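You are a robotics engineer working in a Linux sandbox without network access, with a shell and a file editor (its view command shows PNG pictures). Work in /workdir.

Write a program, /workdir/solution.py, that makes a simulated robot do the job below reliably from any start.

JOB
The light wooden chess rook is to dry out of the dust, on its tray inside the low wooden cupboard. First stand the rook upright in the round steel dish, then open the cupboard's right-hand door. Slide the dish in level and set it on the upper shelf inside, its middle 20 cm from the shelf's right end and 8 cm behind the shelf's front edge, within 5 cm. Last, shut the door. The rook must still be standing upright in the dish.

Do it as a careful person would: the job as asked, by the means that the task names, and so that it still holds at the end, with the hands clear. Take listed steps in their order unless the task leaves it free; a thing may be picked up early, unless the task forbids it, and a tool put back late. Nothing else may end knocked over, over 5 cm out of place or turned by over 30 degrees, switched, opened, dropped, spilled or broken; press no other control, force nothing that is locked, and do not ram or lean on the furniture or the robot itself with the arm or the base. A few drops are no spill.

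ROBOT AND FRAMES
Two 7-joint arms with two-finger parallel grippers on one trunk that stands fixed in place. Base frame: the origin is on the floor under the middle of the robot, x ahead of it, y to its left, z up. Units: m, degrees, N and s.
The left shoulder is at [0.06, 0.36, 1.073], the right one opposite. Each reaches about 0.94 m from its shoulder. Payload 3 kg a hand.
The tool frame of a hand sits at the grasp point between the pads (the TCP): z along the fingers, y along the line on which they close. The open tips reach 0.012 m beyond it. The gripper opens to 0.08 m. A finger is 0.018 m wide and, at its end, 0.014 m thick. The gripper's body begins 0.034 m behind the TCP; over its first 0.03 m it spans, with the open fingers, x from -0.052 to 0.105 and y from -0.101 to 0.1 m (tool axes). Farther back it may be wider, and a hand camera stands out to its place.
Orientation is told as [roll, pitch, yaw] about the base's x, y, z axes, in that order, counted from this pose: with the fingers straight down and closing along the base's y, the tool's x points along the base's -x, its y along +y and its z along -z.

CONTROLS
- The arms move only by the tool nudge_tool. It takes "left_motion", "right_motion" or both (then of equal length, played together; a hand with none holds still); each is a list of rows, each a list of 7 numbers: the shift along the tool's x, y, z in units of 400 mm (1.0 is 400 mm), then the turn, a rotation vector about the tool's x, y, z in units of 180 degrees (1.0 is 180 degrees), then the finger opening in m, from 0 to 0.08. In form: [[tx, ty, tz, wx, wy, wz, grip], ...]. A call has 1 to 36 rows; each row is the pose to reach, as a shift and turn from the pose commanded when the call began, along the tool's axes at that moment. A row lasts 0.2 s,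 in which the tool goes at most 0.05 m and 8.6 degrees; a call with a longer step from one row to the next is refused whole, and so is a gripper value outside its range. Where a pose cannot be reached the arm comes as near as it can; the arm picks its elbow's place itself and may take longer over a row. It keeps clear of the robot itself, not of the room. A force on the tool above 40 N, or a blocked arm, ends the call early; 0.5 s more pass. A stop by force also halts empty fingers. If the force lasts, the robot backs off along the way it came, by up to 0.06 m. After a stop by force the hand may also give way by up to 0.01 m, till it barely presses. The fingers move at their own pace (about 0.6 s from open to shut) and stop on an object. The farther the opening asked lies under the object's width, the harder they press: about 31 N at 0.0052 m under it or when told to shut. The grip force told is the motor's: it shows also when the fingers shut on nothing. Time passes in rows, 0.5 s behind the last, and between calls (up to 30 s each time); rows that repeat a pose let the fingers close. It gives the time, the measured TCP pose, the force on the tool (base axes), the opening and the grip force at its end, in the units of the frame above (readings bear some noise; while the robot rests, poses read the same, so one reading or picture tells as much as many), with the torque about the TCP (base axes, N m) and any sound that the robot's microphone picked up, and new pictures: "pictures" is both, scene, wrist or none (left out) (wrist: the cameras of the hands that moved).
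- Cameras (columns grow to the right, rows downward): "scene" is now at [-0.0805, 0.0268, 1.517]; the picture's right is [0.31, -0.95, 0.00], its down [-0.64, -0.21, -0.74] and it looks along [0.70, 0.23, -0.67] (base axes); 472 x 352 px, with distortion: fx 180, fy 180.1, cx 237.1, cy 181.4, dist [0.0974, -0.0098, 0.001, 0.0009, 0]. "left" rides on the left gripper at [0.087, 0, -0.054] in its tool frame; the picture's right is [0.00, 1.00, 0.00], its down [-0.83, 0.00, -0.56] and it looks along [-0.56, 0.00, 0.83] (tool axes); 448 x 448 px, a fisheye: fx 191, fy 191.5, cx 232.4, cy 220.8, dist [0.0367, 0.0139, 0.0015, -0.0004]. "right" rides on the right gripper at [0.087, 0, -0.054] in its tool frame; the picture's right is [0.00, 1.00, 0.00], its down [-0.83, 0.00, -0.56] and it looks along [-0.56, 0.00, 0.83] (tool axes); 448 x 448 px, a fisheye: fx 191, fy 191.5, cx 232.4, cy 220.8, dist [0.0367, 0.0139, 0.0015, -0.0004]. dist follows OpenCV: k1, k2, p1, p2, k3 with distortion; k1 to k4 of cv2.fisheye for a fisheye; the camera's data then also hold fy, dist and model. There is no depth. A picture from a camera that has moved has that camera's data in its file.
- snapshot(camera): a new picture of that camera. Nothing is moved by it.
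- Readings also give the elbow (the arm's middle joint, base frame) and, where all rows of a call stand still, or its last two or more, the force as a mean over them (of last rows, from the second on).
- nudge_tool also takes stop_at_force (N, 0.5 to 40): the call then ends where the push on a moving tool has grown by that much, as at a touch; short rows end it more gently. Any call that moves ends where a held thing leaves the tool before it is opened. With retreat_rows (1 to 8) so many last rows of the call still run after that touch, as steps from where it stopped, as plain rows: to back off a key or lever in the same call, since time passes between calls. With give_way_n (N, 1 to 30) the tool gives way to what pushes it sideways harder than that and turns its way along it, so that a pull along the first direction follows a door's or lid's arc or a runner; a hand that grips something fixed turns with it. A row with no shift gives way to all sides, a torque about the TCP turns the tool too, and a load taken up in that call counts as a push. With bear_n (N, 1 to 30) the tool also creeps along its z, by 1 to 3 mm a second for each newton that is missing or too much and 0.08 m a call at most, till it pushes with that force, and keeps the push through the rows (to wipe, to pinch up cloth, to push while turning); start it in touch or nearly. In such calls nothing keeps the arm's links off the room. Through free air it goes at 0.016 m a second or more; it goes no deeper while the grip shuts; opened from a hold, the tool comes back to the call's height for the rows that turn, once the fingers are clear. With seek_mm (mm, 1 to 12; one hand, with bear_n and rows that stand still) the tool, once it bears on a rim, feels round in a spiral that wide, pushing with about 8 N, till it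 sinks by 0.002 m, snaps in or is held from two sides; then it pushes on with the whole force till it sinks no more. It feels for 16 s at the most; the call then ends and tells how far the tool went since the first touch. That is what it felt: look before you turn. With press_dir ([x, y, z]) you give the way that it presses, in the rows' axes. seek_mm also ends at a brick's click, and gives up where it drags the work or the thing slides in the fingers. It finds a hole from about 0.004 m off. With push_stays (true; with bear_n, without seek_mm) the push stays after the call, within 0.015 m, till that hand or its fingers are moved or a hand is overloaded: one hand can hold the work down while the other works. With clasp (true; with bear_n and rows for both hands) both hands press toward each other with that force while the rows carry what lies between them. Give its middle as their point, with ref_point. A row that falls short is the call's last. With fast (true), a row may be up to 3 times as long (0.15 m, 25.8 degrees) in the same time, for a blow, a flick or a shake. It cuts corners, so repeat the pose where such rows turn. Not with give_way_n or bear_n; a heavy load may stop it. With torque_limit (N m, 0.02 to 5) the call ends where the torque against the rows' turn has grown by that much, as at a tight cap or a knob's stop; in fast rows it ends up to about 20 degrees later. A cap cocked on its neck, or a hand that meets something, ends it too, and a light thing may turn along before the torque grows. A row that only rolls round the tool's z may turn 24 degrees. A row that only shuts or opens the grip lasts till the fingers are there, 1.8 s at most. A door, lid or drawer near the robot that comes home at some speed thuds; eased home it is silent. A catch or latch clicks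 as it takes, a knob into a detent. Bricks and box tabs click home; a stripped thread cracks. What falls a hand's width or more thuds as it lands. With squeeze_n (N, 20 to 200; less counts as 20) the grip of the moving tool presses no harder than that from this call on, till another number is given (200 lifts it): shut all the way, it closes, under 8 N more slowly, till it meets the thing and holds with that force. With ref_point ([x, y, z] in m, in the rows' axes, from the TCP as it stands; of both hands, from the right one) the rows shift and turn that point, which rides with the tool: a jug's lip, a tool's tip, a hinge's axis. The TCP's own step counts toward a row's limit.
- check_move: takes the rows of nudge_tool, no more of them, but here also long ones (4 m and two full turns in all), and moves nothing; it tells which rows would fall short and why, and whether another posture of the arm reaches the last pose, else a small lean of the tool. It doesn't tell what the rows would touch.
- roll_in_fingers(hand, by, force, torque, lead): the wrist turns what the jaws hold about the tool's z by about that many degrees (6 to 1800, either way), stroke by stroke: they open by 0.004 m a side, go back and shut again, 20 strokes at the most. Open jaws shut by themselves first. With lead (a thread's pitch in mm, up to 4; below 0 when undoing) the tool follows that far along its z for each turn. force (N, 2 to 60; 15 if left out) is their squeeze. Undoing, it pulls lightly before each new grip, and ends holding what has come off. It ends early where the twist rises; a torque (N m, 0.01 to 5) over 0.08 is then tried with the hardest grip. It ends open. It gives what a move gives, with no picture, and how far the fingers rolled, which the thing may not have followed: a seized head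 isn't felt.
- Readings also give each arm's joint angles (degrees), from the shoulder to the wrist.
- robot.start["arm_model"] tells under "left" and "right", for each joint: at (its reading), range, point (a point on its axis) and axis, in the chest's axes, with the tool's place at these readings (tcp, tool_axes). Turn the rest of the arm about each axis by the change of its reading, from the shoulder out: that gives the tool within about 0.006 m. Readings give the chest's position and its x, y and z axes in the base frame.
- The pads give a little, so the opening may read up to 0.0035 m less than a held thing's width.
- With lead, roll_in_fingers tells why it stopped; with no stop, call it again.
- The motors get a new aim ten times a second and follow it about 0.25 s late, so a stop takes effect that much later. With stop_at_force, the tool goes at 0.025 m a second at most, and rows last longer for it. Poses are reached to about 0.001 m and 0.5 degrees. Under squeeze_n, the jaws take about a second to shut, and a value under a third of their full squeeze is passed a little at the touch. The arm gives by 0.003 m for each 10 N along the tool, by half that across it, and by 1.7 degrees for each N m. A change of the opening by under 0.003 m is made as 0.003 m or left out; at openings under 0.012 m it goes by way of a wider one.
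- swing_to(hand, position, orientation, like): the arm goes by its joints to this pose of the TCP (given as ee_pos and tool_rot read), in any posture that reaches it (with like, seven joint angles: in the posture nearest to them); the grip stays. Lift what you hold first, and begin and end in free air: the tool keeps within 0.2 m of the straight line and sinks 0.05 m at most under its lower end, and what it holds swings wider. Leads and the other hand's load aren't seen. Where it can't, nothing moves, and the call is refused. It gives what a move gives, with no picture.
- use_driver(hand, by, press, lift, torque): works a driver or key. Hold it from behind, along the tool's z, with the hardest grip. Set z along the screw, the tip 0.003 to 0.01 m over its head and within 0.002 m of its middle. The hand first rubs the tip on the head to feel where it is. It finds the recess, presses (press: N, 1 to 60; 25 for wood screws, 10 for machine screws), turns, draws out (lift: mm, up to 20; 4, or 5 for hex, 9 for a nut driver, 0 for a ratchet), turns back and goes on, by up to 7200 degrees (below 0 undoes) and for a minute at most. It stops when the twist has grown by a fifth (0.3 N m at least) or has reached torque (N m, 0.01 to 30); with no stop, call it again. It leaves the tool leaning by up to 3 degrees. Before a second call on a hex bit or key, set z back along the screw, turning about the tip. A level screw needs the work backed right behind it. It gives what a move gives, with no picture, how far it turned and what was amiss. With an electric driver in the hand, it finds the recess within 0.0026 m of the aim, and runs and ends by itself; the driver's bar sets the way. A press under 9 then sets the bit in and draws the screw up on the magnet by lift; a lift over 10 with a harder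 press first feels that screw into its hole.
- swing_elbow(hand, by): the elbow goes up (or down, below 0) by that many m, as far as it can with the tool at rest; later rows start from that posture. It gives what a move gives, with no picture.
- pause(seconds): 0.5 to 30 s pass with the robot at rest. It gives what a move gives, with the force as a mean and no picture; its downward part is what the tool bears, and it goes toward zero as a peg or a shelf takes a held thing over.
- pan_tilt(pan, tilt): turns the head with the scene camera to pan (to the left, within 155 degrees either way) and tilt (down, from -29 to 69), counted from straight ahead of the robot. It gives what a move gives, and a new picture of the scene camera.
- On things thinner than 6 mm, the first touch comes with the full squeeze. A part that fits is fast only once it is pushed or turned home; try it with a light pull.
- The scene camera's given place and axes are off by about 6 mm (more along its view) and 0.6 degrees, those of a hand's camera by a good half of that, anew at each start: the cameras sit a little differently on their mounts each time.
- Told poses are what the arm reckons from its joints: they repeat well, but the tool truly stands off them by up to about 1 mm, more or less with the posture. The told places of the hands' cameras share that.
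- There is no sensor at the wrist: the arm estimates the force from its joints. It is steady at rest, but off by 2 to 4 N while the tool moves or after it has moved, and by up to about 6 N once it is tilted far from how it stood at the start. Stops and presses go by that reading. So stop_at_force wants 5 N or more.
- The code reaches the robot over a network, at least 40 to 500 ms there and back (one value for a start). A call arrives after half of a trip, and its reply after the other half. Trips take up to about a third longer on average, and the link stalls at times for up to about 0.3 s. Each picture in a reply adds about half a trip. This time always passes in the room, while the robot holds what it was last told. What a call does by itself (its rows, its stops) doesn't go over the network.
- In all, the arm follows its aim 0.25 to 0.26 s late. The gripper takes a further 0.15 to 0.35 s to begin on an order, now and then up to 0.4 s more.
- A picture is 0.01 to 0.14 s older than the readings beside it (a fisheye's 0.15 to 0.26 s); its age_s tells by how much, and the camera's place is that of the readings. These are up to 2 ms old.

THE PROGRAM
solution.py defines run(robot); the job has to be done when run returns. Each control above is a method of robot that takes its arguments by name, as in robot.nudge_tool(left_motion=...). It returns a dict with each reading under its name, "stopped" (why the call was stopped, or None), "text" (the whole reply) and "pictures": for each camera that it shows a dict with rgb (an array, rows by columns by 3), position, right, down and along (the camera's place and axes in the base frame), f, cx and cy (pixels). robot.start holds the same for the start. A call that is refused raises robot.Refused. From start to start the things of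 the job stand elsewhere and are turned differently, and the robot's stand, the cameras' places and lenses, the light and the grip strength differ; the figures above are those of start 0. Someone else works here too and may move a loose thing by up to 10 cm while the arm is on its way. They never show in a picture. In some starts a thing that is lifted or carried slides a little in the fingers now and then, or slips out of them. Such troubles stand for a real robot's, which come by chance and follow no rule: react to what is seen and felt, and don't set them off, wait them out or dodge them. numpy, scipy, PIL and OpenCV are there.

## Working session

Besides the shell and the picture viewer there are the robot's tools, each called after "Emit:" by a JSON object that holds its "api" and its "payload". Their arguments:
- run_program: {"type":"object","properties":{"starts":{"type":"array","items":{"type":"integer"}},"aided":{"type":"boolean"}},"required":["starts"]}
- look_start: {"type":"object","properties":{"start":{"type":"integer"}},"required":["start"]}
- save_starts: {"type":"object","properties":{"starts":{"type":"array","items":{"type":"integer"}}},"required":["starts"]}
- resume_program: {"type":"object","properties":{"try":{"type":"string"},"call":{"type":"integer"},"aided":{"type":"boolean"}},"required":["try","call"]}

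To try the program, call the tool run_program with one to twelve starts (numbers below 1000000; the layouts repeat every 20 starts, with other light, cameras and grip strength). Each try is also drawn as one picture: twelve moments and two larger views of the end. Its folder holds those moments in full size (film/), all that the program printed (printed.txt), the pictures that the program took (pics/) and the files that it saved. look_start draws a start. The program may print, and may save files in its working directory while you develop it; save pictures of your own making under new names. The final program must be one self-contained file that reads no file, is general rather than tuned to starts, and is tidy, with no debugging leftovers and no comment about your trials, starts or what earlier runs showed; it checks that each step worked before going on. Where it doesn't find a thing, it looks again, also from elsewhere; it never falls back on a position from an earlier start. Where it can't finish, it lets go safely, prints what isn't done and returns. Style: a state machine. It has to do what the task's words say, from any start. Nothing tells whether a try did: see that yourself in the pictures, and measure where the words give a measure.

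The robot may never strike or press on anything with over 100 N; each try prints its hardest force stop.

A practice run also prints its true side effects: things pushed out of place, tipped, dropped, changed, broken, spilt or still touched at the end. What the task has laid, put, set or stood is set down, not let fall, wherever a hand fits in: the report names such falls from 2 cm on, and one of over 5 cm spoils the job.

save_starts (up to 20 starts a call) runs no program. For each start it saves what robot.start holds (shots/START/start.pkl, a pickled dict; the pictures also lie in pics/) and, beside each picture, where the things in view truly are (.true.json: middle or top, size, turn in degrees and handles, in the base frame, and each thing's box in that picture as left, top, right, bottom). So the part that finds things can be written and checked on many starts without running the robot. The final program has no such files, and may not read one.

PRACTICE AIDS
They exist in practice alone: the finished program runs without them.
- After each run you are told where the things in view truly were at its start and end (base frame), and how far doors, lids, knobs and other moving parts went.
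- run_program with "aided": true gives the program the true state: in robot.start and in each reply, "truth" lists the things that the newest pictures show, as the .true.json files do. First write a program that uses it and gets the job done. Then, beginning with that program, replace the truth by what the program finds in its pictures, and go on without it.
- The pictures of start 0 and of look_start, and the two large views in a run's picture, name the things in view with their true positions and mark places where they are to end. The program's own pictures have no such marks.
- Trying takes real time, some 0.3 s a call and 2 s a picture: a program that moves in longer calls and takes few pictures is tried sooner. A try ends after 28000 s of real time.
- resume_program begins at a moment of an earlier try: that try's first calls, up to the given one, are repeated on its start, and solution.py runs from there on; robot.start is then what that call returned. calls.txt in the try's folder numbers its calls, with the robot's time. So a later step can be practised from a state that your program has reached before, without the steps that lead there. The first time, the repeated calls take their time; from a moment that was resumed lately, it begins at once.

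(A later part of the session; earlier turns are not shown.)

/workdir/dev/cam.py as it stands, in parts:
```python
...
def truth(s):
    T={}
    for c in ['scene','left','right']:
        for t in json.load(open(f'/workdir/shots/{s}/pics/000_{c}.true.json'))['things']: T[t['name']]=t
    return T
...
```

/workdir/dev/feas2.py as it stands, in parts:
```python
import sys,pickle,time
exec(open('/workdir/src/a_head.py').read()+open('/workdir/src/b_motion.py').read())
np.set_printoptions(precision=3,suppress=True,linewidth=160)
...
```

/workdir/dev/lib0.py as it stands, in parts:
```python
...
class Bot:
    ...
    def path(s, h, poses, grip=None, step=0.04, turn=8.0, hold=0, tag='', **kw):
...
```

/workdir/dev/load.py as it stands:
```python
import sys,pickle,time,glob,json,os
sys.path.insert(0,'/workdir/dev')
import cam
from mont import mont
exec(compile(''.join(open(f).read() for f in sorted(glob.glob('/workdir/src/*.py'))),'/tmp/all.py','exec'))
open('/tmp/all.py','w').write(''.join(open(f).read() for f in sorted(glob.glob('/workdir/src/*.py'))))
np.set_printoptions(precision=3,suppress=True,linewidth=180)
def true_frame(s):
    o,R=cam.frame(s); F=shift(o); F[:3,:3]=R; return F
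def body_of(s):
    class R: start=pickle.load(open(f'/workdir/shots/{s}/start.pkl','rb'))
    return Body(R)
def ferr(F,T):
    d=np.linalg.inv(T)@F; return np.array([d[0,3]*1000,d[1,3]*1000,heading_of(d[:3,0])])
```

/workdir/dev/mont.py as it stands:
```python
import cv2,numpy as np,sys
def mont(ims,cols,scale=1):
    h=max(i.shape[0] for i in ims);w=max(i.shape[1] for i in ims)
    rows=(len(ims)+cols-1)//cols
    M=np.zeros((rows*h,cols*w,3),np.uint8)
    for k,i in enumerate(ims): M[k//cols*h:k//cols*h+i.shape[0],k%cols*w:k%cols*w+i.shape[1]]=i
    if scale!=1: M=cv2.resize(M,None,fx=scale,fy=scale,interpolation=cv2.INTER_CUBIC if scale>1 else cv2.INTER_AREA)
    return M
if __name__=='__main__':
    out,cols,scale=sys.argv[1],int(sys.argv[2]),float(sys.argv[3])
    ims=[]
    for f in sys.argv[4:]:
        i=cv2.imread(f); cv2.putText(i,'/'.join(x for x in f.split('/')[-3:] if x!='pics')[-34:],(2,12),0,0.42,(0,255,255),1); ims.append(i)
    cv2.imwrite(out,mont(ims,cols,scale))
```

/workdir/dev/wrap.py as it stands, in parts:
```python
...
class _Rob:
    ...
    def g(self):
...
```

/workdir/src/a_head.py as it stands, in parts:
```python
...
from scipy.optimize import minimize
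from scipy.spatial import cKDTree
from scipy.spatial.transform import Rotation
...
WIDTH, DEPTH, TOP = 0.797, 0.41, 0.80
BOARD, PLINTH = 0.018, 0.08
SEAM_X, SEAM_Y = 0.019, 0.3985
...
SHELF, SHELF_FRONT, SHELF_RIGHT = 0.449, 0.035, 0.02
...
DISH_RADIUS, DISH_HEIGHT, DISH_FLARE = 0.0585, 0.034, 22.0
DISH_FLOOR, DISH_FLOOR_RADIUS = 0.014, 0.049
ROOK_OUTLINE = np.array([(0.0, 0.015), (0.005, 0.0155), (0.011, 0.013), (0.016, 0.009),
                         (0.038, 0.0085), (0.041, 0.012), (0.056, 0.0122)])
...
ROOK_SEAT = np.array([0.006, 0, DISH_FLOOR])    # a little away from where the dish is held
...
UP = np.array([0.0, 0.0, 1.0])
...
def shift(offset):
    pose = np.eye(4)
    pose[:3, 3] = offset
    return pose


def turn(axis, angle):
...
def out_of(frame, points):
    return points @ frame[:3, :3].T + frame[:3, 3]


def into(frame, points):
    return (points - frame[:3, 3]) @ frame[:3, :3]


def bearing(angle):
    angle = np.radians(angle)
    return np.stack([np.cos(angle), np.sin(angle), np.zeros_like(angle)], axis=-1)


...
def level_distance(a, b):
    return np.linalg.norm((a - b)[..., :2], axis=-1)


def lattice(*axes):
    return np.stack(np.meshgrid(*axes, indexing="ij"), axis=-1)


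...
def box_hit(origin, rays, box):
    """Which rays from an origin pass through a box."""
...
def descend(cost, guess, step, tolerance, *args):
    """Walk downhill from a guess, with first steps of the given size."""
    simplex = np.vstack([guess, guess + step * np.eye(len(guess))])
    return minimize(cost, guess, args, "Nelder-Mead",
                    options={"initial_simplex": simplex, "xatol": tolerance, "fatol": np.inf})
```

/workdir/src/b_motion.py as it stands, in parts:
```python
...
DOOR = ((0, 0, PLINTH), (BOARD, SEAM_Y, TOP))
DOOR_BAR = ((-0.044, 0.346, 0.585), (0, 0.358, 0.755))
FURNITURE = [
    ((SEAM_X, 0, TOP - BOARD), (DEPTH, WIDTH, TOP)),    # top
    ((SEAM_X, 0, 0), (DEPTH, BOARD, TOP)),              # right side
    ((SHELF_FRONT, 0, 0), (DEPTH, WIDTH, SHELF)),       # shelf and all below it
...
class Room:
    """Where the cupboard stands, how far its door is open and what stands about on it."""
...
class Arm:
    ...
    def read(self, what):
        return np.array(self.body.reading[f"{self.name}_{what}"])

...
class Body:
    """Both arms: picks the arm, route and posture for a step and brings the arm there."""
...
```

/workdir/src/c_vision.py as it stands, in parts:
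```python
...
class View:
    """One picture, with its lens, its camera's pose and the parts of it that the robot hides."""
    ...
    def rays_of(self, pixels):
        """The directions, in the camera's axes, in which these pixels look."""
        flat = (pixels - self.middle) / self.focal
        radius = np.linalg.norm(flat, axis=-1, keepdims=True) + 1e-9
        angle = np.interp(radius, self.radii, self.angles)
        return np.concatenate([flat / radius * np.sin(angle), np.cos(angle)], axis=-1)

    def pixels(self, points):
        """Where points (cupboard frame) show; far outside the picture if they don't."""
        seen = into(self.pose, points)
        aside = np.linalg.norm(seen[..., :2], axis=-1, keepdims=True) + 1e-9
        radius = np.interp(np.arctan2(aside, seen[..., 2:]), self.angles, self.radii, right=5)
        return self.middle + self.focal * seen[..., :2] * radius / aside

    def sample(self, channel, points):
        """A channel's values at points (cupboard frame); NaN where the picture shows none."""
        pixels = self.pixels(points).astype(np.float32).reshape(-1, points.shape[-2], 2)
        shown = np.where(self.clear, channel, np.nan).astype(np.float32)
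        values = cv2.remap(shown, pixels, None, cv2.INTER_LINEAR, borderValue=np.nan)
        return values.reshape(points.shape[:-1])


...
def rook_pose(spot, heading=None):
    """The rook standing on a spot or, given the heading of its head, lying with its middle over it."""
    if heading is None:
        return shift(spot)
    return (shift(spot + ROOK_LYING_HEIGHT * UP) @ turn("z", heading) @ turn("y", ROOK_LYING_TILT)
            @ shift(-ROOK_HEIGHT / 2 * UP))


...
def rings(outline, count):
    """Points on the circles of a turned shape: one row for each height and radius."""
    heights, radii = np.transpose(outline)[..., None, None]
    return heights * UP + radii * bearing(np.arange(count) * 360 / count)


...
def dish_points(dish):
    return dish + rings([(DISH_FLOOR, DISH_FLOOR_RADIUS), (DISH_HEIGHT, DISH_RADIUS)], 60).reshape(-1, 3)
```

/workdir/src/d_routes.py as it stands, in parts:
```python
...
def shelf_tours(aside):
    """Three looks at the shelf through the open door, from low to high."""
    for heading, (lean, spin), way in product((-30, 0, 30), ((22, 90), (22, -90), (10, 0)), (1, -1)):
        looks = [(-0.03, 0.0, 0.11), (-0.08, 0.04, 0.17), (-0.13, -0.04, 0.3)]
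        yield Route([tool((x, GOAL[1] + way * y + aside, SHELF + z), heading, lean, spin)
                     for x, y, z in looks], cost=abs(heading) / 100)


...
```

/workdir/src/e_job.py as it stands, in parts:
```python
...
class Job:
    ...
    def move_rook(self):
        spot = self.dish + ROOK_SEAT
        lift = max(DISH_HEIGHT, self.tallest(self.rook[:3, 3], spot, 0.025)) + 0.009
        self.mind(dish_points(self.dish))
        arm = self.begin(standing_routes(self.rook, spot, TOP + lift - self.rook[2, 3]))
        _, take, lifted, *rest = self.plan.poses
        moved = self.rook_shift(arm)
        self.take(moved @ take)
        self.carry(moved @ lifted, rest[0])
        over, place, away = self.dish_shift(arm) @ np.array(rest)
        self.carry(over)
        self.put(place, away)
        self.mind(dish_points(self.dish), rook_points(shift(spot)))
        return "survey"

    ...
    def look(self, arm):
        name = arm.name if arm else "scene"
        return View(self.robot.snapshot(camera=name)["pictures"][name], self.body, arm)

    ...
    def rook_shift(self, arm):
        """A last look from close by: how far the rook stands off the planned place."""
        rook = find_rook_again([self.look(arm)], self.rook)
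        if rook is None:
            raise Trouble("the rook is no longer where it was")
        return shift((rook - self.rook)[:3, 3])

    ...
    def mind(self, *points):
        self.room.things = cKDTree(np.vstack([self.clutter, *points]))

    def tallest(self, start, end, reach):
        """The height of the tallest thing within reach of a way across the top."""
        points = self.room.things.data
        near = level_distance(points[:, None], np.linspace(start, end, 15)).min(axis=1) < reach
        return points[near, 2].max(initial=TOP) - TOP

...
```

View /workdir/runs/011_start0/film.png

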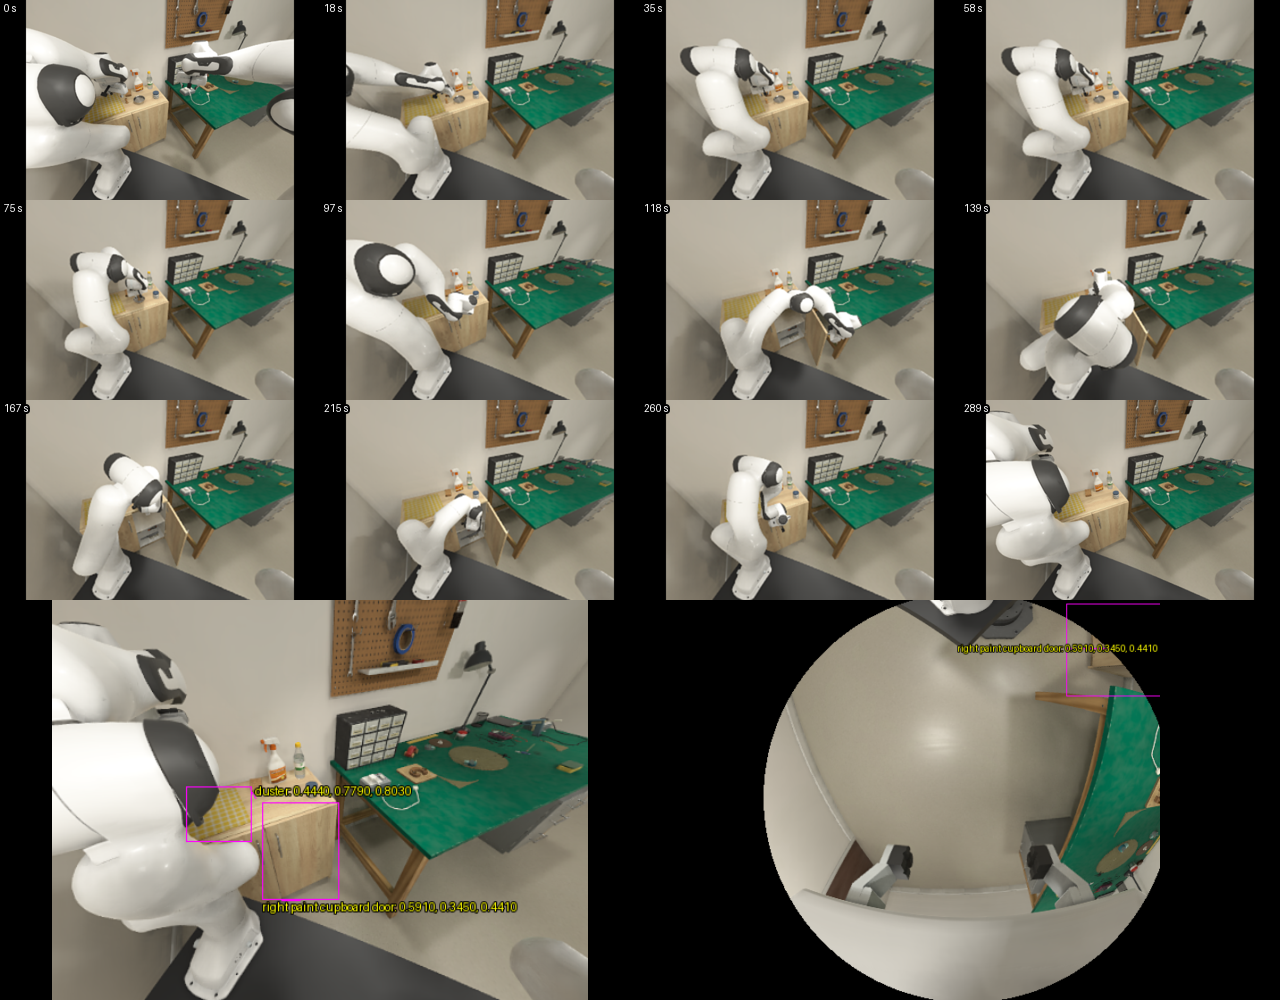

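```bash
cd /workdir && grep -v "^   swing" runs/011_start0/log.txt | sed 's/array//g; s/  */ /g' | cut -c1-230 | awk '/^==/{s=$3} s!="survey" || /^==|cpu/'
```

```text
== 1 locate
 cpu 0.6 dish None rook False door 0.0 plan None
== 2 survey
 cpu 0.4 dish [0.1421 0.2793 0.8 ] rook (([0.1739, 0.4031, 0.8 ]), ([0., 0., 1.])) door 0.0 plan ('left', 0.92, False)
== 3 move_rook
 nudge l 2 t 24.8 [0.1738 0.4035 0.907 ] F [-0.2, 2.3, 1.1] w 0.046 0.0 q [-25 15 -1 125 0 40 19] 
 nudge l 2 t 25.9 [0.1738 0.4035 0.907 ] F [0.1, 2.4, 1.1] w 0.046 0.0 q [-25 15 -1 125 0 40 19] 
 snap 4 [(([0.1739, 0.4031, 0.828 ]), 0), (([0.1421, 0.2793, 0.817 ]), 0)] 0.0
 nudge l 2 t 27.4 [0.1739 0.4023 0.8816] F [-0.1, 2.2, 1.1] w 0.046 0.1 q [-25 18 -1 125 0 37 19] 
 nudge l 9 t 30.0 [0.1731 0.4031 0.8473] F [0.5, 1.2, 1.2] w 0.046 0.0 q [-25 22 -1 125 0 33 18] 
 nudge l 2 t 32.3 [0.1733 0.4031 0.8475] F [0.2, 2.1, -0.5] w 0.0247 18.4 q [-25 22 -1 125 0 33 18] 
 nudge l 5 t 33.8 [0.1739 0.4038 0.9126] F [0.0, 1.2, -1.1] w 0.0198 0.1 q [-25 15 -1 125 0 40 18] stopped in row 5 (left hand): the held thing left the tool; the commanded pose is now the measured one ['stopped in row 5 (left han
 TROUBLE stopped in row 5 (left hand): the held thing left the tool; the commanded pose is now the measured one
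 cpu 1.0 dish [0.1421 0.2793 0.8 ] rook (([0.1739, 0.4031, 0.8 ]), ([0., 0., 1.])) door 0.0 plan ('left', 0.21, False)
 nudge l 2 t 35.1 [0.1739 0.4038 0.9129] F [0.5, 1.1, -0.2] w 0.0458 0.0 q [-25 15 -1 125 0 41 18] 
 nudge l 4 t 36.6 [0.1736 0.4037 0.9523] F [-0.2, 1.5, -1.9] w 0.0458 0.1 q [-24 11 -2 124 0 46 19] 
== 4 survey
 cpu 0.3 dish [0.1421 0.2793 0.8 ] rook (([0.1739, 0.4031, 0.8 ]), ([0., 0., 1.])) door 0.0 plan ('left', 0.81, False)
== 5 move_rook
 nudge l 2 t 57.3 [0.174 0.4033 0.9073] F [-0.8, 1.2, -0.6] w 0.0458 0.0 q [-25 15 -1 125 1 40 18] 
 nudge l 2 t 58.5 [0.174 0.4033 0.9073] F [-0.8, 1.4, -0.7] w 0.0458 0.0 q [-25 15 -1 125 1 40 18] 
 snap 8 [(([0.1739, 0.4031, 0.828 ]), 0), (([0.1421, 0.2793, 0.817 ]), 0)] 0.0
 nudge l 2 t 60.0 [0.1737 0.4023 0.8811] F [0.6, 0.8, 1.3] w 0.0458 0.0 q [-25 18 -1 125 1 37 18] 
 nudge l 9 t 62.5 [0.1737 0.4035 0.8479] F [-0.1, 2.2, 1.3] w 0.0458 0.1 q [-24 22 -2 125 1 33 19] 
 nudge l 2 t 64.6 [0.1738 0.4036 0.8479] F [-0.2, 2.5, 1.7] w 0.0244 18.4 q [-24 22 -2 125 1 33 19] 
 nudge l 5 t 66.3 [0.1742 0.4035 0.9127] F [-0.6, 1.4, -1.8] w 0.0244 18.3 q [-24 15 -2 125 0 41 19] 
 nudge l 8 t 68.6 [0.1475 0.2792 0.9116] F [-1.1, 2.8, 0.3] w 0.0244 18.8 q [-15 19 2 118 -1 43 32] 
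 snap 9 [(([0.1478, 0.2793, 0.892 ]), 0), (([0.1421, 0.2793, 0.817 ]), 0)] 0.0
 nudge l 2 t 70.0 [0.1477 0.2795 0.9116] F [-1.1, 3.0, 0.6] w 0.0244 18.8 q [-15 19 2 118 -1 43 32] 
 nudge l 7 t 72.1 [0.1488 0.2792 0.8696] F [-2.0, 0.7, 0.3] w 0.0244 18.4 q [-15 24 1 119 0 37 32] 
 nudge l 14 t 75.3 [0.1487 0.279 0.862 ] F [-0.2, 0.5, 1.7] w 0.0244 18.6 q [-15 24 1 119 -1 36 31] stopped in row 12 (left hand): the force on the tool changed by as much as was asked; the commanded pose now lies on the row's lin
 nudge l 2 t 76.8 [0.1487 0.279 0.862 ] F [-0.1, 0.5, 1.9] w 0.0465 0.1 q [-15 24 1 119 -1 36 31] 
 nudge l 5 t 78.5 [0.1481 0.279 0.9207] F [1.1, 1.5, -0.6] w 0.0465 0.1 q [-15 18 1 118 -1 44 32] 
 cpu 1.1 dish [0.1421 0.2793 0.8 ] rook (([0.1739, 0.4031, 0.8 ]), ([0., 0., 1.])) door 0.0 plan ('left', 0.21, False)
== 6 survey
 cpu 0.3 dish [0.1421 0.2793 0.8 ] rook (([0.1485, 0.2786, 0.814 ]), ([0., 0., 1.])) door 0.0 plan ('left', 0.8, False)
== 7 open_door
 nudge l 2 t 103.2 [-0.0703 0.352 0.7581] F [1.8, -0.4, 0.6] w 0.0395 0.1 q [ -4 19 3 154 -128 36 -190] 
 nudge l 2 t 104.3 [-0.0703 0.352 0.7581] F [1.8, -0.3, 0.7] w 0.0395 0.0 q [ -4 19 3 154 -128 36 -190] 
 nudge l 2 t 105.4 [-0.0605 0.3519 0.7472] F [1.2, 0.9, 0.8] w 0.0395 0.0 q [ -4 22 3 152 -130 37 -188] 
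 nudge l 9 t 107.9 [-0.0379 0.3519 0.72 ] F [1.7, 0.1, 0.9] w 0.0395 0.0 q [ -6 29 2 147 -134 37 -186] 
 nudge l 2 t 110.0 [-0.0377 0.3521 0.7197] F [1.4, 0.2, 0.3] w 0.012 30.9 q [ -6 29 2 147 -134 37 -186] 
 nudge l 36 t 117.9 [-0.3542 0.008 0.7201] F [5.1, 4.2, -1.7] w 0.012 31.0 q [ 30 62 28 81 -43 85 -189] 
 nudge l 2 t 120.3 [-0.3541 0.0086 0.7201] F [1.1, 1.4, -1.1] w 0.0399 0.0 q [ 30 62 28 82 -43 85 -189] 
 nudge l 4 t 121.8 [-0.3748 -0.0193 0.76 ] F [1.5, 0.5, -0.3] w 0.0399 0.1 q [ 33 62 29 74 -41 91 -191] 
 cpu 2.0 dish [0.1421 0.2793 0.8 ] rook (([0.1485, 0.2786, 0.814 ]), ([0., 0., 1.])) door 83.0 plan ('left', 1.26, False)
== 8 survey
 cpu 1.5 dish [0.1421 0.2793 0.8 ] rook (([0.1485, 0.2786, 0.814 ]), ([0., 0., 1.])) door 83.0 plan ('left', 1.02, False)
== 9 stow_dish
 nudge l 2 t 156.7 [0.0686 0.2792 0.8741] F [0.1, -0.6, -1.0] w 0.0302 0.0 q [ 60 30 -58 141 42 11 -78] 
 nudge l 2 t 157.8 [0.0686 0.2792 0.8741] F [0.2, -0.5, -0.9] w 0.0302 0.0 q [ 60 30 -58 141 42 11 -78] 
 snap 16 [(([0.1485, 0.2786, 0.842 ]), 0), (([0.1421, 0.2793, 0.817 ]), 0)] 82.3
 nudge l 2 t 159.3 [0.0737 0.2792 0.8596] F [1.5, 1.2, 0.9] w 0.0302 0.1 q [ 55 31 -54 140 44 10 -79] 
 nudge l 9 t 161.8 [0.0869 0.2797 0.8277] F [1.6, 0.0, 1.3] w 0.0302 0.0 q [ 43 34 -42 136 48 6 -83] 
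 nudge l 2 t 163.5 [0.0876 0.2802 0.8276] F [0.2, 1.7, 0.4] w 0.004 31.0 q [ 43 34 -42 136 48 6 -83] 
 nudge l 2 t 164.7 [0.0867 0.2793 0.8458] F [-0.4, -0.5, -3.5] w 0.004 31.1 q [ 47 32 -47 137 45 8 -82] 
 nudge l 15 t 166.7 [-0.011 0.2799 0.8452] F [2.1, 1.3, -0.2] w 0.0 23.2 q [ 68 27 -55 151 45 3 -72] stopped in row 7 (left hand): the held thing left the tool; the commanded pose is now the measured one ['stopped in row 7 (left h
 TROUBLE stopped in row 7 (left hand): the held thing left the tool; the commanded pose is now the measured one
 cpu 2.9 dish [0.1421 0.2793 0.8 ] rook (([0.1485, 0.2786, 0.814 ]), ([0., 0., 1.])) door 83.0 plan ('left', 1.99, False)
 nudge l 2 t 168.4 [-0.0106 0.2797 0.845 ] F [3.8, 0.8, 0.4] w 0.03 0.0 q [ 68 27 -55 151 45 3 -72] 
 nudge l 4 t 169.9 [-0.0268 0.2802 0.882 ] F [2.7, 0.0, -2.2] w 0.03 0.0 q [ 89 27 -76 154 41 10 -68] 
== 10 survey
 cpu 0.3 dish [0.0962 0.2772 0.8 ] rook (([0.1075, 0.2758, 0.814 ]), ([0., 0., 1.])) door 83.0 plan ('left', 0.82, False)
== 11 stow_dish
 nudge l 2 t 195.0 [0.0272 0.3022 0.8738] F [0.7, -0.1, 0.0] w 0.0302 0.2 q [ 44 12 -45 154 23 -3 -87] 
 nudge l 2 t 196.1 [0.0272 0.3022 0.8738] F [0.6, -0.1, 0.1] w 0.0302 0.0 q [ 44 12 -45 154 23 -3 -87] 
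 snap 20 [(([0.1075, 0.2758, 0.842 ]), 0), (([0.0962, 0.2772, 0.817 ]), 0)] 82.3
 nudge l 2 t 197.6 [0.0316 0.3 0.8601] F [0.1, 0.7, 2.0] w 0.0302 0.1 q [ 33 14 -34 152 23 -4 -88] 
 nudge l 9 t 200.1 [0.045 0.2962 0.8275] F [1.0, 0.7, 0.8] w 0.0302 0.1 q [ 16 20 -18 149 22 -9 -87] 
 nudge l 2 t 201.6 [0.0447 0.2964 0.8275] F [-1.4, 0.8, 1.8] w 0.0026 31.5 q [ 16 20 -18 149 22 -8 -87] 
 nudge l 2 t 202.7 [0.045 0.2969 0.8456] F [0.6, 2.0, -3.9] w 0.0026 31.2 q [ 23 17 -25 149 23 -5 -87] 
 nudge l 12 t 205.8 [-0.1406 0.2779 0.8453] F [2.1, 0.7, -2.5] w 0.0026 31.0 q [106 28 -72 163 50 6 -57] 
 nudge l 11 t 208.8 [-0.1398 0.2201 0.6872] F [1.6, 1.1, -1.4] w 0.0026 30.9 q [ 52 46 -17 142 49 -13 -53] 
 nudge l 13 t 212.2 [-0.0949 0.2209 0.494 ] F [0.0, -0.6, -1.4] w 0.0026 30.7 q [ 35 80 -8 112 43 -20 -52] 
 nudge l 10 t 214.9 [0.0595 0.2195 0.4948] F [0.3, -0.1, -2.6] w 0.0026 31.2 q [ 21 83 -14 98 31 -12 -56] 
 nudge l 2 t 216.0 [0.0602 0.2193 0.4848] F [-0.9, 1.0, -1.7] w 0.0026 31.4 q [ 21 85 -14 96 31 -11 -56] 
 nudge l 14 t 219.1 [0.0605 0.2202 0.4767] F [0.5, -1.0, -0.6] w 0.0026 30.7 q [ 19 86 -14 94 30 -12 -56] stopped in row 12 (left hand): the force on the tool changed by as much as was asked; the commanded pose now lies on the row
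 nudge l 2 t 220.7 [0.0605 0.2201 0.4767] F [1.5, -0.6, 0.5] w 0.0296 0.1 q [ 20 86 -14 94 31 -11 -55] 
 nudge l 4 t 222.2 [0.0404 0.2195 0.5231] F [1.4, 0.5, -0.6] w 0.0296 0.1 q [ 22 77 -13 105 31 -13 -56] 
 cpu 3.0 dish [0.0962 0.2772 0.8 ] rook (([0.1075, 0.2758, 0.814 ]), ([0., 0., 1.])) door 83.0 plan ('left', 1.6, False)
== 12 check_shelf
 nudge l 2 t 226.8 [-0.03 0.2198 0.5592] F [0.8, 1.6, 0.7] w 0.08 0.1 q [ 24 66 -7 110 75 -3 -8] 
 nudge l 2 t 228.0 [-0.03 0.2198 0.5592] F [0.7, 1.7, 0.6] w 0.08 0.0 q [ 24 66 -7 110 75 -3 -8] 
 snap 21 [(([0.1259, 0.222 , 0.491 ]), 0), (([0.1146, 0.2206, 0.466 ]), 0)] 82.3
 nudge l 4 t 229.8 [-0.0794 0.1801 0.6192] F [0.7, 2.4, 0.1] w 0.08 0.1 q [ 42 58 -17 120 68 5 10] 
 snap 22 [(([0.1259, 0.222 , 0.491 ]), 0), (([0.1146, 0.2206, 0.466 ]), 0)] 82.3
 nudge l 6 t 232.1 [-0.1306 0.26 0.7486] F [0.3, 1.4, -1.7] w 0.08 0.1 q [ 51 30 -23 149 67 2 9] 
 snap 23 [(([0.1259, 0.222 , 0.491 ]), 0), (([0.1146, 0.2206, 0.466 ]), 0)] 82.3
 cpu 0.3 dish [0.1146 0.2206 0.449 ] rook (([0.1259, 0.222 , 0.463 ]), ([0., 0., 1.])) door 83.0 plan ('left', 0.28, False)
== 13 shut_door
 nudge l 2 t 245.7 [-0.3734 -0.0204 0.7583] F [0.9, 0.3, 0.4] w 0.04 0.0 q [ 37 61 22 74 -36 89 -193] 
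 nudge l 2 t 246.7 [-0.3734 -0.0204 0.7584] F [1.0, 0.2, 0.5] w 0.04 0.0 q [ 37 61 22 74 -36 89 -193] 
 nudge l 2 t 247.9 [-0.3675 -0.0131 0.7473] F [1.9, -0.1, 0.1] w 0.04 0.1 q [ 36 61 22 76 -37 87 -192] 
 nudge l 9 t 250.4 [-0.3541 0.0047 0.7191] F [1.3, 0.3, -0.1] w 0.04 0.1 q [ 34 60 22 81 -38 82 -191] 
 nudge l 2 t 252.1 [-0.3562 0.0047 0.7191] F [1.3, -2.4, -0.6] w 0.0118 31.0 q [ 34 61 22 81 -38 82 -191] 
 nudge l 36 t 260.0 [-0.0399 0.352 0.7189] F [-5.9, -1.3, 6.6] w 0.012 30.7 q [ 6 29 -7 146 -134 34 -182] ['heard: click']
 nudge l 3 t 261.3 [-0.0399 0.352 0.7189] F [-9.9, -7.8, 4.6] w 0.012 31.2 q [ 5 29 -7 146 -135 34 -182] 
 nudge l 2 t 263.7 [-0.0399 0.352 0.7189] F [1.3, 0.7, 0.4] w 0.0399 0.1 q [ 5 29 -7 146 -135 34 -182] 
 nudge l 5 t 265.4 [-0.0687 0.3514 0.7562] F [2.5, -0.1, -0.6] w 0.0399 0.0 q [ 8 20 -8 153 -129 33 -186] 
 cpu 2.4 dish [0.1146 0.2206 0.449 ] rook (([0.1259, 0.222 , 0.463 ]), ([0., 0., 1.])) door 0.0 plan ('left', 1.52, False)
== 14 check_door
 nudge l 2 t 275.5 [0.0704 0.3999 0.9804] F [-0.8, 1.1, 0.3] w 0.08 0.1 q [-82 -17 59 144 33 43 -72] 
 nudge l 2 t 276.6 [0.0704 0.3999 0.9804] F [-0.8, 1.0, 0.1] w 0.08 0.1 q [-82 -17 59 144 33 43 -72] 
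 snap 24 [(([0.1259, 0.222 , 0.491 ]), 0), (([0.1146, 0.2206, 0.466 ]), 0)] 0.0
 nudge l 14 t 280.5 [-0.0705 0.3 0.9791] F [1.3, 1.3, -0.3] w 0.08 0.0 q [-66 -53 71 153 54 55 8] 
 snap 25 [(([0.1259, 0.222 , 0.491 ]), 0), (([0.1146, 0.2206, 0.466 ]), 0)] 0.0
 nudge l 14 t 284.3 [0.0702 0.2006 0.9794] F [0.0, -0.5, -0.3] w 0.08 0.0 q [-110 -61 92 112 53 76 79] 
 snap 26 [(([0.1259, 0.222 , 0.491 ]), 0), (([0.1146, 0.2206, 0.466 ]), 0)] 0.0
 cpu 1.0 dish [0.1146 0.2206 0.449 ] rook (([0.1259, 0.222 , 0.463 ]), ([0., 0., 1.])) door 0.0 plan ('left', 0.98, False)
```

```bash
cd /workdir && cat >> dev/load.py <<'EOF'
def load(files,truth_frame=True):
    """views of some saved snapshots"""
    run=os.path.dirname(files[0]); s=int(run.split('start')[-1])
    class R: start=pickle.load(open(run+'/start.pkl','rb'))
    b=Body(R); V=[]
    for f in files:
        d=pickle.load(open(f,'rb')); b.reading=d['reading']
        (n,p),=d['pictures'].items(); arm={'left':b.arms[0],'right':b.arms[1]}.get(n)
        v=View(p,b,arm); v.rgb=p['rgb']; v.d=d; v.f=f; V.append(v)
    b.T=true_frame(s); b.room=Room(b.T if truth_frame else V[0].d['frame'])
    b.room.door=d['door']
    for a,m in zip(b.arms,d['mounts']): a.mount=m
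    b.truth=d['truth']
    if b.truth:
        b.dish=into(b.T,np.array(b.truth['steel parts dish']['centre']))-.017*UP
        b.rookc=into(b.T,np.array(b.truth['chess rook']['centre'])); b.tilt=b.truth['chess rook']['tilt']
        b.door=b.truth['right paint cupboard door']['now']
    return b,V
def groups(pattern):
    G={}
    for f in sorted(glob.glob('/workdir/runs/'+pattern)): G.setdefault((os.path.dirname(f),os.path.basename(f)[:3]),[]).append(f)
    return list(G.values())
def tag(g): return g[0].split('runs/')[1].replace('.pkl','').replace('start','s')
EOF
cd dev && python - <<'EOF'
from load import *
ims=[]
for n in (1,2,3,4,9,13,14,15,16,21,22,23):
    b,V=load(glob.glob('/workdir/runs/011_start0/v??_%02d_*.pkl'%n)); ims.append(V[0].rgb[...,::-1].copy())
cv2.imwrite('m1.png',mont(ims,4))
EOF
```

```text
(no output)
```

View /workdir/dev/m1.png

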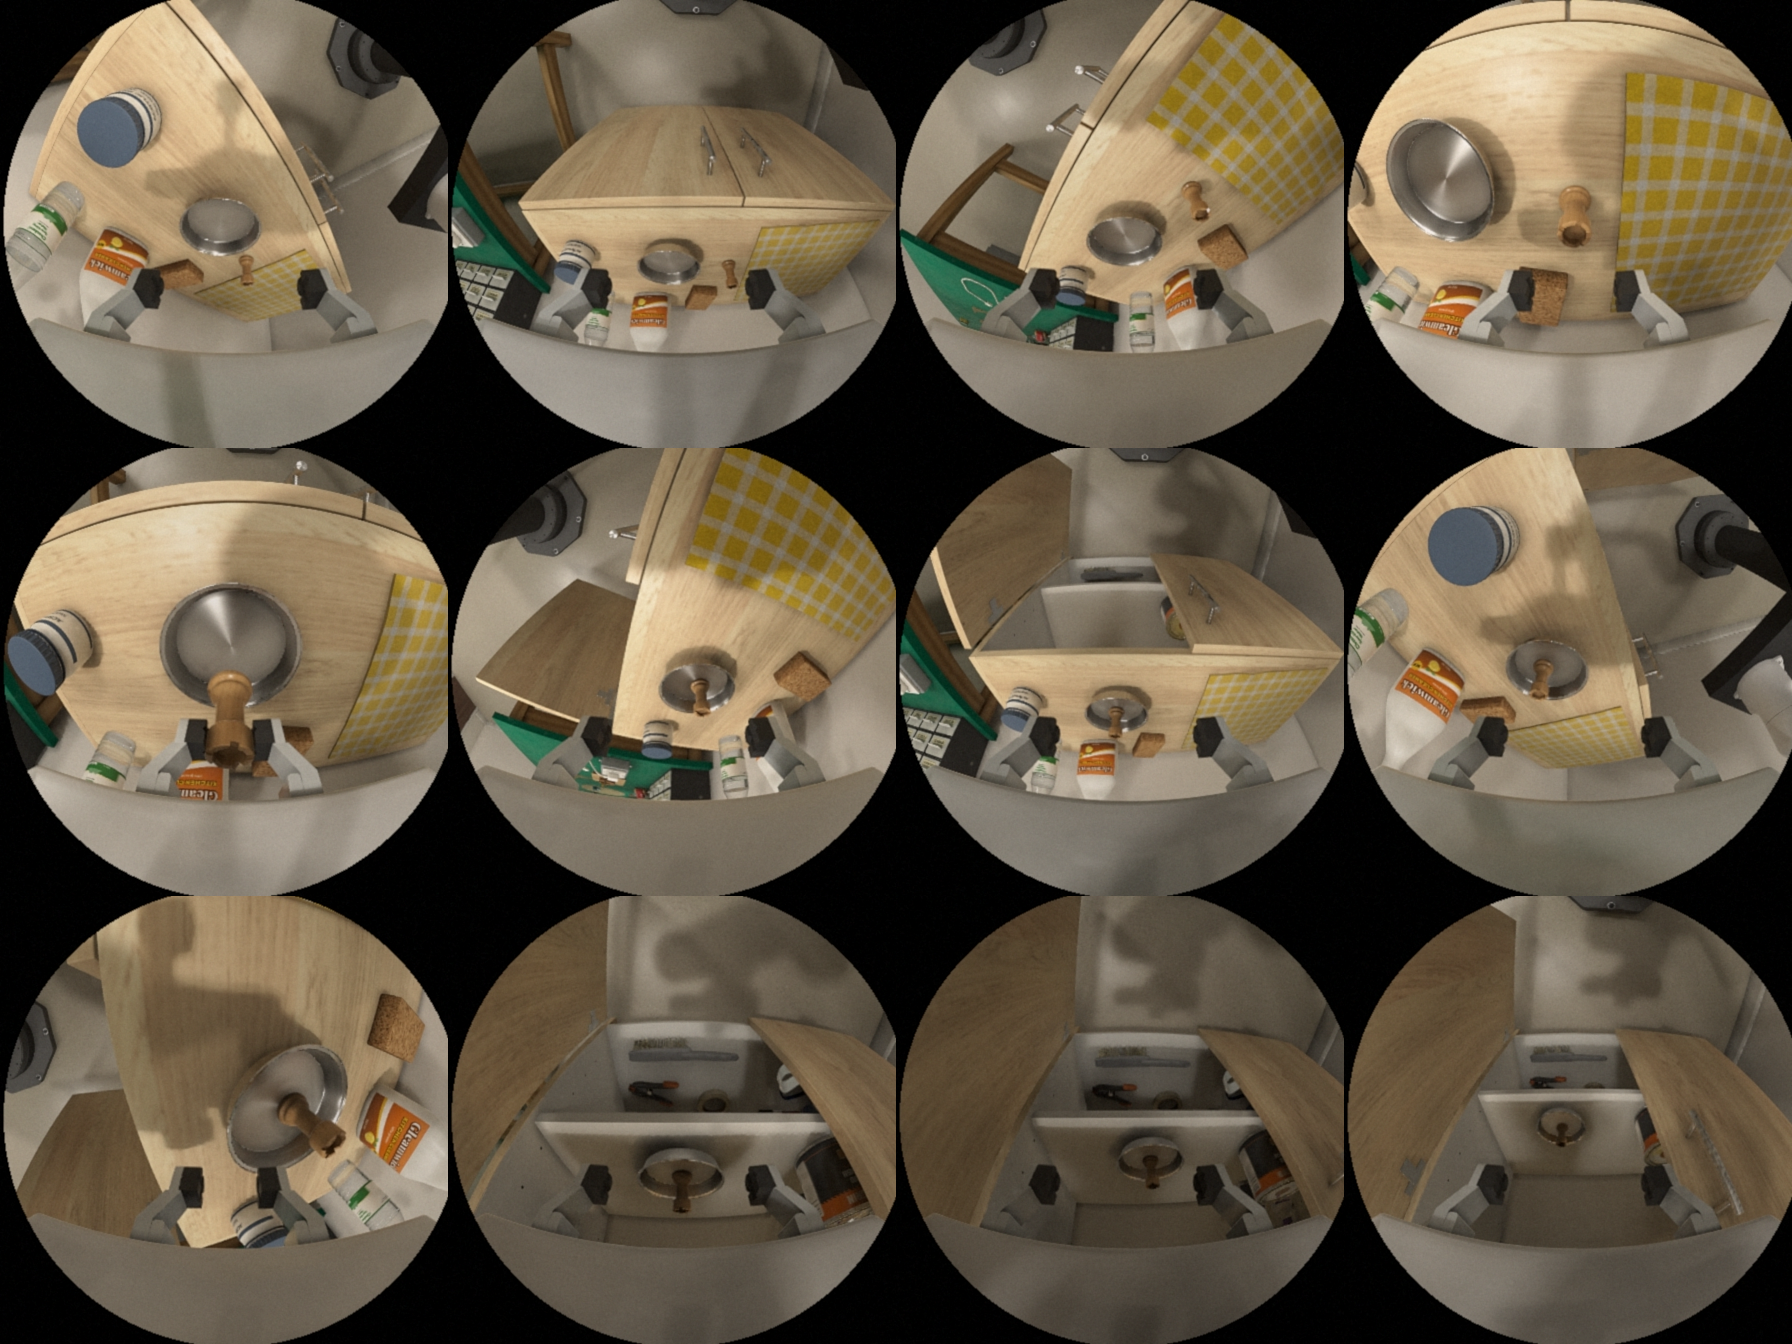

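```bash
cd /workdir && cat >> src/c_vision.py <<'EOF'


# Straight lines of the shut cupboard: their two ends and the way across them. A seam is a dark
# line; at a border the wood ends, going that way.
SEAMS = [((SEAM_X, 0.02, TOP), (SEAM_X, 0.66, TOP), (1, 0, 0)),
         ((0.003, SEAM_Y, TOP), (0.016, SEAM_Y, TOP), (0, 1, 0)),
         ((0, SEAM_Y, 0.6), (0, SEAM_Y, 0.79), (0, 1, 0))]
BORDERS = [((0.03, 0, TOP), (0.39, 0, TOP), (0, -1, 0)),
           ((0, 0, 0.6), (0, 0, 0.79), (0, -1, 0)),
           ((0, WIDTH, 0.6), (0, WIDTH, 0.79), (0, 1, 0)),
           ((DEPTH, 0.02, TOP), (DEPTH, 0.5, TOP), (1, 0, 0))]


def trace_line(view, line, reach):
    """The rays (camera axes) along which a line shows, looked for within reach of its place."""
    start, end, across = np.array(line)
    pieces = max(2, int(np.linalg.norm(end - start) / 0.025))
    along = np.linspace(start, end, 6 * pieces).reshape(pieces, 6, 1, 3)
    points = along + np.arange(-reach, reach, 0.0005)[:, None] * across
    if line in SEAMS:
        profiles = view.sample(view.light, points).mean(axis=1)
        strength = ndimage.gaussian_filter1d(profiles, 8) - ndimage.gaussian_filter1d(profiles, 2)
    else:
        profiles = view.sample(np.clip(view.warmth, 0.04, 0.24), points).mean(axis=1)
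        strength = -8 * ndimage.gaussian_filter1d(profiles, 3, order=1)
    found = points.mean(axis=1)[np.arange(pieces), strength.argmax(axis=1)]
    return view.rays_of(view.pixels(found[strength.max(axis=1) > 0.04]))


def refine_cupboard(views):
    """Fit the cupboard's frame and the camera's seat on its hand to the lines; False if they don't fit."""
    room, arm = views[0].body.room, views[0].arm
    frame, mount = room.frame, arm.mount

    def misses(change, traces):
        """Applies a change (mm and tenths of a degree); how far the rays then miss, in half pixels."""
        room.frame = frame @ shift([*change[:2] / 1000, 0]) @ turn("z", change[2] / 10)
        arm.mount = shift(change[3:6] / 1000)
        arm.mount[:3, :3] = Rotation.from_rotvec(change[6:] / 10, degrees=True).as_matrix()
        found = [np.zeros(0)]
        for view, (start, end, _), rays in traces:
            normal = np.cross(*into(view.pose, np.array([start, end])))
            found.append(2 * view.focal[0] * rays @ normal / np.linalg.norm(normal))
        return np.concatenate(found)

    def cost(change, traces, tolerance):
        strain = np.sum((change[3:] / 2.5) ** 2)
        return tolerance ** 2 * np.log1p((misses(change, traces) / tolerance) ** 2).sum() + 3 * strain

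    change = np.zeros(9)
    for reach, tolerance in ((0.03, 6), (0.012, 3), (0.007, 1.5)):
        traces = [(view, line, trace_line(view, line, reach)) for view in views for line in SEAMS + BORDERS
                  if line[0][2] == TOP or view.pose[0, 3] < -0.08]
        change = minimize(cost, change, (traces, tolerance), tol=0.05).x
        left = np.abs(misses(change, traces))
    if np.sum(left < 3) > max(40, 0.6 * len(left)):
        return True
    room.frame, arm.mount = frame, mount
    return False


def find_door(views):
    """The angle at which the door covers the most wood that isn't the cupboard's body."""
    angles = np.arange(0.0, 109.0)
    cover = np.zeros(len(angles))
    for view in views:
        pose, keep = view.pose, view.clear[::3, ::3]
        rays, wood = view.lens_rays[::3, ::3][keep], view.wood[::3, ::3][keep]
        for box in (TOP_BOARD, LEFT_DOOR):
            past = ~box_hit(pose[:3, 3], rays @ pose[:3, :3].T, box)
            rays, wood = rays[past], wood[past]
        for i, angle in enumerate(angles):
            on_door = turn("z", -angle) @ pose
            cover[i] += wood[box_hit(on_door[:3, 3], rays @ on_door[:3, :3].T, DOOR)].sum()
    return angles[cover.argmax()]


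def floor_plan(height, step):
    """A grid of points over the cupboard's right and middle part."""
    return lattice(np.arange(-0.04, DEPTH + 0.02, step), np.arange(-0.03, 0.68, step), [height])[:, :, 0]


def find_dish(views, level):
    """The place of the dish on a level, by the circle of its rim; None if there is none."""
    step = 0.001
    grid = floor_plan(level + DISH_HEIGHT, step)
    edges = np.zeros(grid.shape[:2], complex)
    for view in views:
        # Squared slopes, as complex numbers, keep an edge's direction but not which side is lighter.
        slopes = 0
        for channel in (view.light, 3 * view.warmth):
            flat = view.sample(channel, grid)
            along_x, along_y = (ndimage.gaussian_filter(flat, 1, order) for order in ((1, 0), (0, 1)))
            slopes = slopes + np.nan_to_num(along_x + 1j * along_y) ** 2
        edges += slopes / (np.abs(slopes) + 0.04 ** 2) / len(views)
    span = np.arange(-65, 66) * step
    spokes = span[:, None] + 1j * span
    ring = np.exp(-0.5 * ((np.abs(spokes) - DISH_RADIUS) / 0.001) ** 2)
    score = fftconvolve(edges, ring / ring.sum() * np.exp(-2j * np.angle(spokes)), "same").real
    find_dish.score = score
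    return grid.reshape(-1, 3)[score.argmax()] if score.max() > 0.25 else None


def rook_likeness(view, rook):
    """How well (-1 to 1) the picture's redness matches the rook's outline at this pose."""
    fine = 3
    circles = view.pixels(out_of(rook, rings(ROOK_OUTLINE, 16)))
    margin = 2 + int(0.3 * np.ptp(circles[0], axis=0).max())
    low = circles.min(axis=(0, 1)).astype(int) - margin
    high = circles.max(axis=(0, 1)).astype(int) + margin + 2
    if np.any(low < 0) or np.any(high > view.clear.shape[::-1]):
        return 0.0
    drawn = np.zeros(fine * (high - low)[::-1], np.float32)
    corners = np.round(16 * ((circles - low + 0.5) * fine - 0.5)).astype(np.int32)
    for pair in zip(corners, corners[1:]):
        cv2.fillConvexPoly(drawn, cv2.convexHull(np.vstack(pair)), 1.0, shift=4)
    drawn = cv2.GaussianBlur(drawn, (0, 0), 1.1 * fine)[1::fine, 1::fine]
    window = np.s_[low[1]:high[1], low[0]:high[0]]
    about = cv2.distanceTransform(np.uint8(drawn < 0.3), cv2.DIST_L2, 3) <= margin
    shown = about & view.clear[window]
    if shown.sum() < 0.6 * about.sum():
        return 0.0
    spread = np.cov(drawn[shown], np.clip(view.redness[window][shown], 0.06, 0.28))
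    return spread[0, 1] / np.sqrt((spread[0, 0] + 1e-4) * (spread[1, 1] + 0.015 ** 2))


def resting_rook(guess, level, dish):
    """The rook standing at (x, y), or lying at (x, y, heading / 2000), on the level or in the dish."""
    spot = np.array([*guess[:2], level])
    if level_distance(spot, dish) < DISH_FLOOR_RADIUS:
        spot[2] += DISH_FLOOR
    return rook_pose(spot, *2000 * guess[2:])


def find_rook(views, level, dish):
    """The pose of the rook, standing or lying, on a level or in the dish; None if there is none."""
    def cost(guess):
        rook = resting_rook(guess, level, dish)
        return -np.mean([rook_likeness(view, rook) for view in views])

    grid = floor_plan(level + 0.022, 0.003)
    blobs = 0
    for view in views:
        red = np.nan_to_num(view.sample(np.clip(view.redness, 0.06, 0.28), grid), nan=0.06)
        blobs = blobs + ndimage.gaussian_filter(red, 2) - ndimage.gaussian_filter(red, 6)
    peaks = np.flatnonzero(blobs == ndimage.maximum_filter(blobs, 7))
    spots = grid.reshape(-1, 3)[peaks[np.argsort(-blobs.flat[peaks])[:12]]]
    standing = [spot[:2] for spot in spots]
    lying = [np.r_[(spot + along * bearing(heading))[:2], heading / 2000]
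             for spot, heading, along in product(spots, range(0, 360, 30), (-0.015, 0, 0.015))]
    guesses = sorted(standing, key=cost)[:3] + sorted(lying, key=cost)[:6]
    fits = [descend(cost, guess, 0.004, 0.0003) for guess in guesses]
    best = min(fits, key=lambda fit: fit.fun)
    find_rook.fits = fits
    return resting_rook(best.x, level, dish) if best.fun < -0.5 else None


def find_rook_again(view, rook):
    """The rook's pose if it is still about where it was, else None."""
    def cost(offset):
        return -rook_likeness(view, shift([*offset, 0]) @ rook)

    best = descend(cost, np.zeros(2), 0.003, 0.0002)
    find_rook_again.best = best
    return shift([*best.x, 0]) @ rook if best.fun < -0.7 and np.linalg.norm(best.x) < 0.012 else None


def find_clutter(views, dish, rook):
    """Points of the other things on the top: what no picture looks through at bare wood."""
    space = lattice(np.arange(0.025, DEPTH - 0.01, 0.008), np.arange(0.01, WIDTH - 0.01, 0.008),
                    TOP + np.arange(0.004, 0.3, 0.008))
    return space.reshape(-1, 3)[:0]
EOF
python - <<'EOF'
p='/workdir/src/a_head.py'; s=open(p).read()
s=s.replace("from scipy.spatial import cKDTree","from scipy.signal import fftconvolve\nfrom scipy.spatial import cKDTree")
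open(p,'w').write(s)
p='/workdir/src/b_motion.py'; s=open(p).read()
s=s.replace("FURNITURE = [\n    ((SEAM_X, 0, TOP - BOARD), (DEPTH, WIDTH, TOP)),    # top\n","LEFT_DOOR = ((0, SEAM_Y, PLINTH), (BOARD, WIDTH, TOP))\nTOP_BOARD = ((SEAM_X, 0, TOP - BOARD), (DEPTH, WIDTH, TOP))\nFURNITURE = [\n    TOP_BOARD,\n")
open(p,'w').write(s)
p='/workdir/src/e_job.py'; s=open(p).read()
s=s.replace("find_rook_again([self.look(arm)], self.rook)","find_rook_again(self.look(arm), self.rook)")
s=s.replace('''        spot = self.dish + ROOK_SEAT
        lift = max(DISH_HEIGHT, self.tallest(self.rook[:3, 3], spot, 0.025)) + 0.009
        self.mind(dish_points(self.dish))
''','''        self.mind(dish_points(self.dish))
        spot = self.dish + ROOK_SEAT
        lift = max(DISH_FLOOR, self.tallest(self.rook[:3, 3], spot, 0.02)) + 0.009
''')
open(p,'w').write(s)
p='/workdir/src/d_routes.py'; s=open(p).read()
s=s.replace("((22, 90), (22, -90), (10, 0))","((22, 90), (22, -90), (22, 0))").replace("[(-0.03, 0.0, 0.11), (-0.08, 0.04, 0.17), (-0.13, -0.04, 0.3)]","[(0.03, 0.0, 0.11), (-0.02, 0.05, 0.14), (-0.05, -0.05, 0.2)]")
open(p,'w').write(s)
EOF
cat > dev/t_vis.py <<'EOF'
from load import *
def second(score):
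    i,j=np.unravel_index(score.argmax(),score.shape); s=score.copy(); s[max(0,i-8):i+9,max(0,j-8):j+9]=0; return s.max()
for g in groups(sys.argv[1]):
    b,V=load(g,False); st=V[0].d['state']; t=time.time(); out=[tag(g)]
    if st=='survey' and b.room.door<3:
        if 'shake' in sys.argv: b.room.frame=b.T@shift([-.012,.012,0])@turn('z',.7)
        for a in b.arms: a.mount=np.eye(4)
        ok=refine_cupboard(V); m=V[0].arm.mount; M=m
        out+=['frame',ok,ferr(b.room.frame,b.T).round(1),(m[:3,3]*1000).round(1),Rotation.from_matrix(m[:3,:3]).as_rotvec(degrees=True).round(2)]
    elif 'shake' in sys.argv: V[0].arm.mount=M
    X=np.linalg.inv(b.T)@b.room.frame
    if st in('survey','check_door'): out+=['door',find_door(V),b.door]
    if st!='check_door':
        level=TOP if b.dish[2]>.7 else SHELF
        for W in ([V] if len(V)==3 else [[v] for v in V]):
            d=find_dish(W,level); out+=['dish',d is not None and ((out_of(X,d)-b.dish)[:2]*1000).round(1),'%.2f/%.2f'%(find_dish.score.max(),second(find_dish.score))]
        if len(V)==3:
            r=find_rook(V,level,b.dish); f=find_rook.fits
            out+=['rook',r is not None and ((out_of(X@r,.028*UP)-b.rookc)*1000).round(1),b.tilt,'%.2f/%.2f'%(-min(x.fun for x in f[:3]),-min(x.fun for x in f[3:]))]
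        elif 'rook' in st:
            r=find_rook_again(V[0],V[0].d['rook']); c=into(b.T,np.array(V[0].d['truth']['chess rook']['centre']))
            out+=['again',r is not None and ((out_of(X@r,.028*UP)-c)*1000).round(1),'%.2f'%-find_rook_again.best.fun]
    print(*out,'%.1fs'%(time.time()-t))
EOF
cd dev && python t_vis.py '011*/v*.pkl' shake
```

```text
011_s0/v02_01_survey frame True [ 2.2 -1.4  0.2] [ 1.   3.6 -1.4] [-0.14  0.07 -0.03] door 0.0 0.0 dish [2.1 0.8] 0.71/0.41 rook [2.1 0.2 0. ] 0 0.91/0.68 1.6s
011_s0/v03_04_move_rook dish [1.9 0.7] 0.85/0.46 again [2.4 0.3 0. ] 0.93 0.1s
011_s0/v04_05_survey frame True [ 2.1 -2.1  0.3] [ 1.2  3.7 -1.1] [-0.07  0.03 -0.12] door 0.0 0.0 dish [1.6 0.3] 0.71/0.42 rook [ 1.6 -0.8  0. ] 0 0.92/0.67 1.5s
011_s0/v05_08_move_rook dish [2.9 0.7] 0.86/0.48 dish [3.9 0.7] 0.75/0.37 again [ 2.6 -0.2  0. ] 0.93 0.3s
011_s0/v06_10_survey frame True [ 1.7 -1.8  0.2] [ 1.1  3.6 -1.7] [-0.11  0.07 -0.07] door 0.0 0.0 dish [2.6 0.4] 0.59/0.36 rook [ 0.9 -1.6  0. ] 0 0.86/0.68 1.5s
011_s0/v08_13_survey door 84.0 82.3 dish [ 0.9 -1.3] 0.59/0.34 rook [ 0.8 -1.2  0. ] 0 0.86/0.61 1.1s
011_s0/v09_16_stow_dish dish [0.9 0.7] 0.48/0.28 0.1s
011_s0/v10_17_survey door 84.0 82.3 dish [1.8 1.8] 0.61/0.35 rook [ 0.7 -1.1  0. ] 0 0.87/0.70 1.1s
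011_s0/v11_20_stow_dish dish [0.8 0.8] 0.48/0.28 0.1s
011_s0/v12_21_check_shelf dish [-6.6  1.4] 0.43/0.40 rook [4.1 1.4 0. ] 0 0.82/0.69 1.2s
011_s0/v14_24_check_door door 0.0 0.0 0.1s
```

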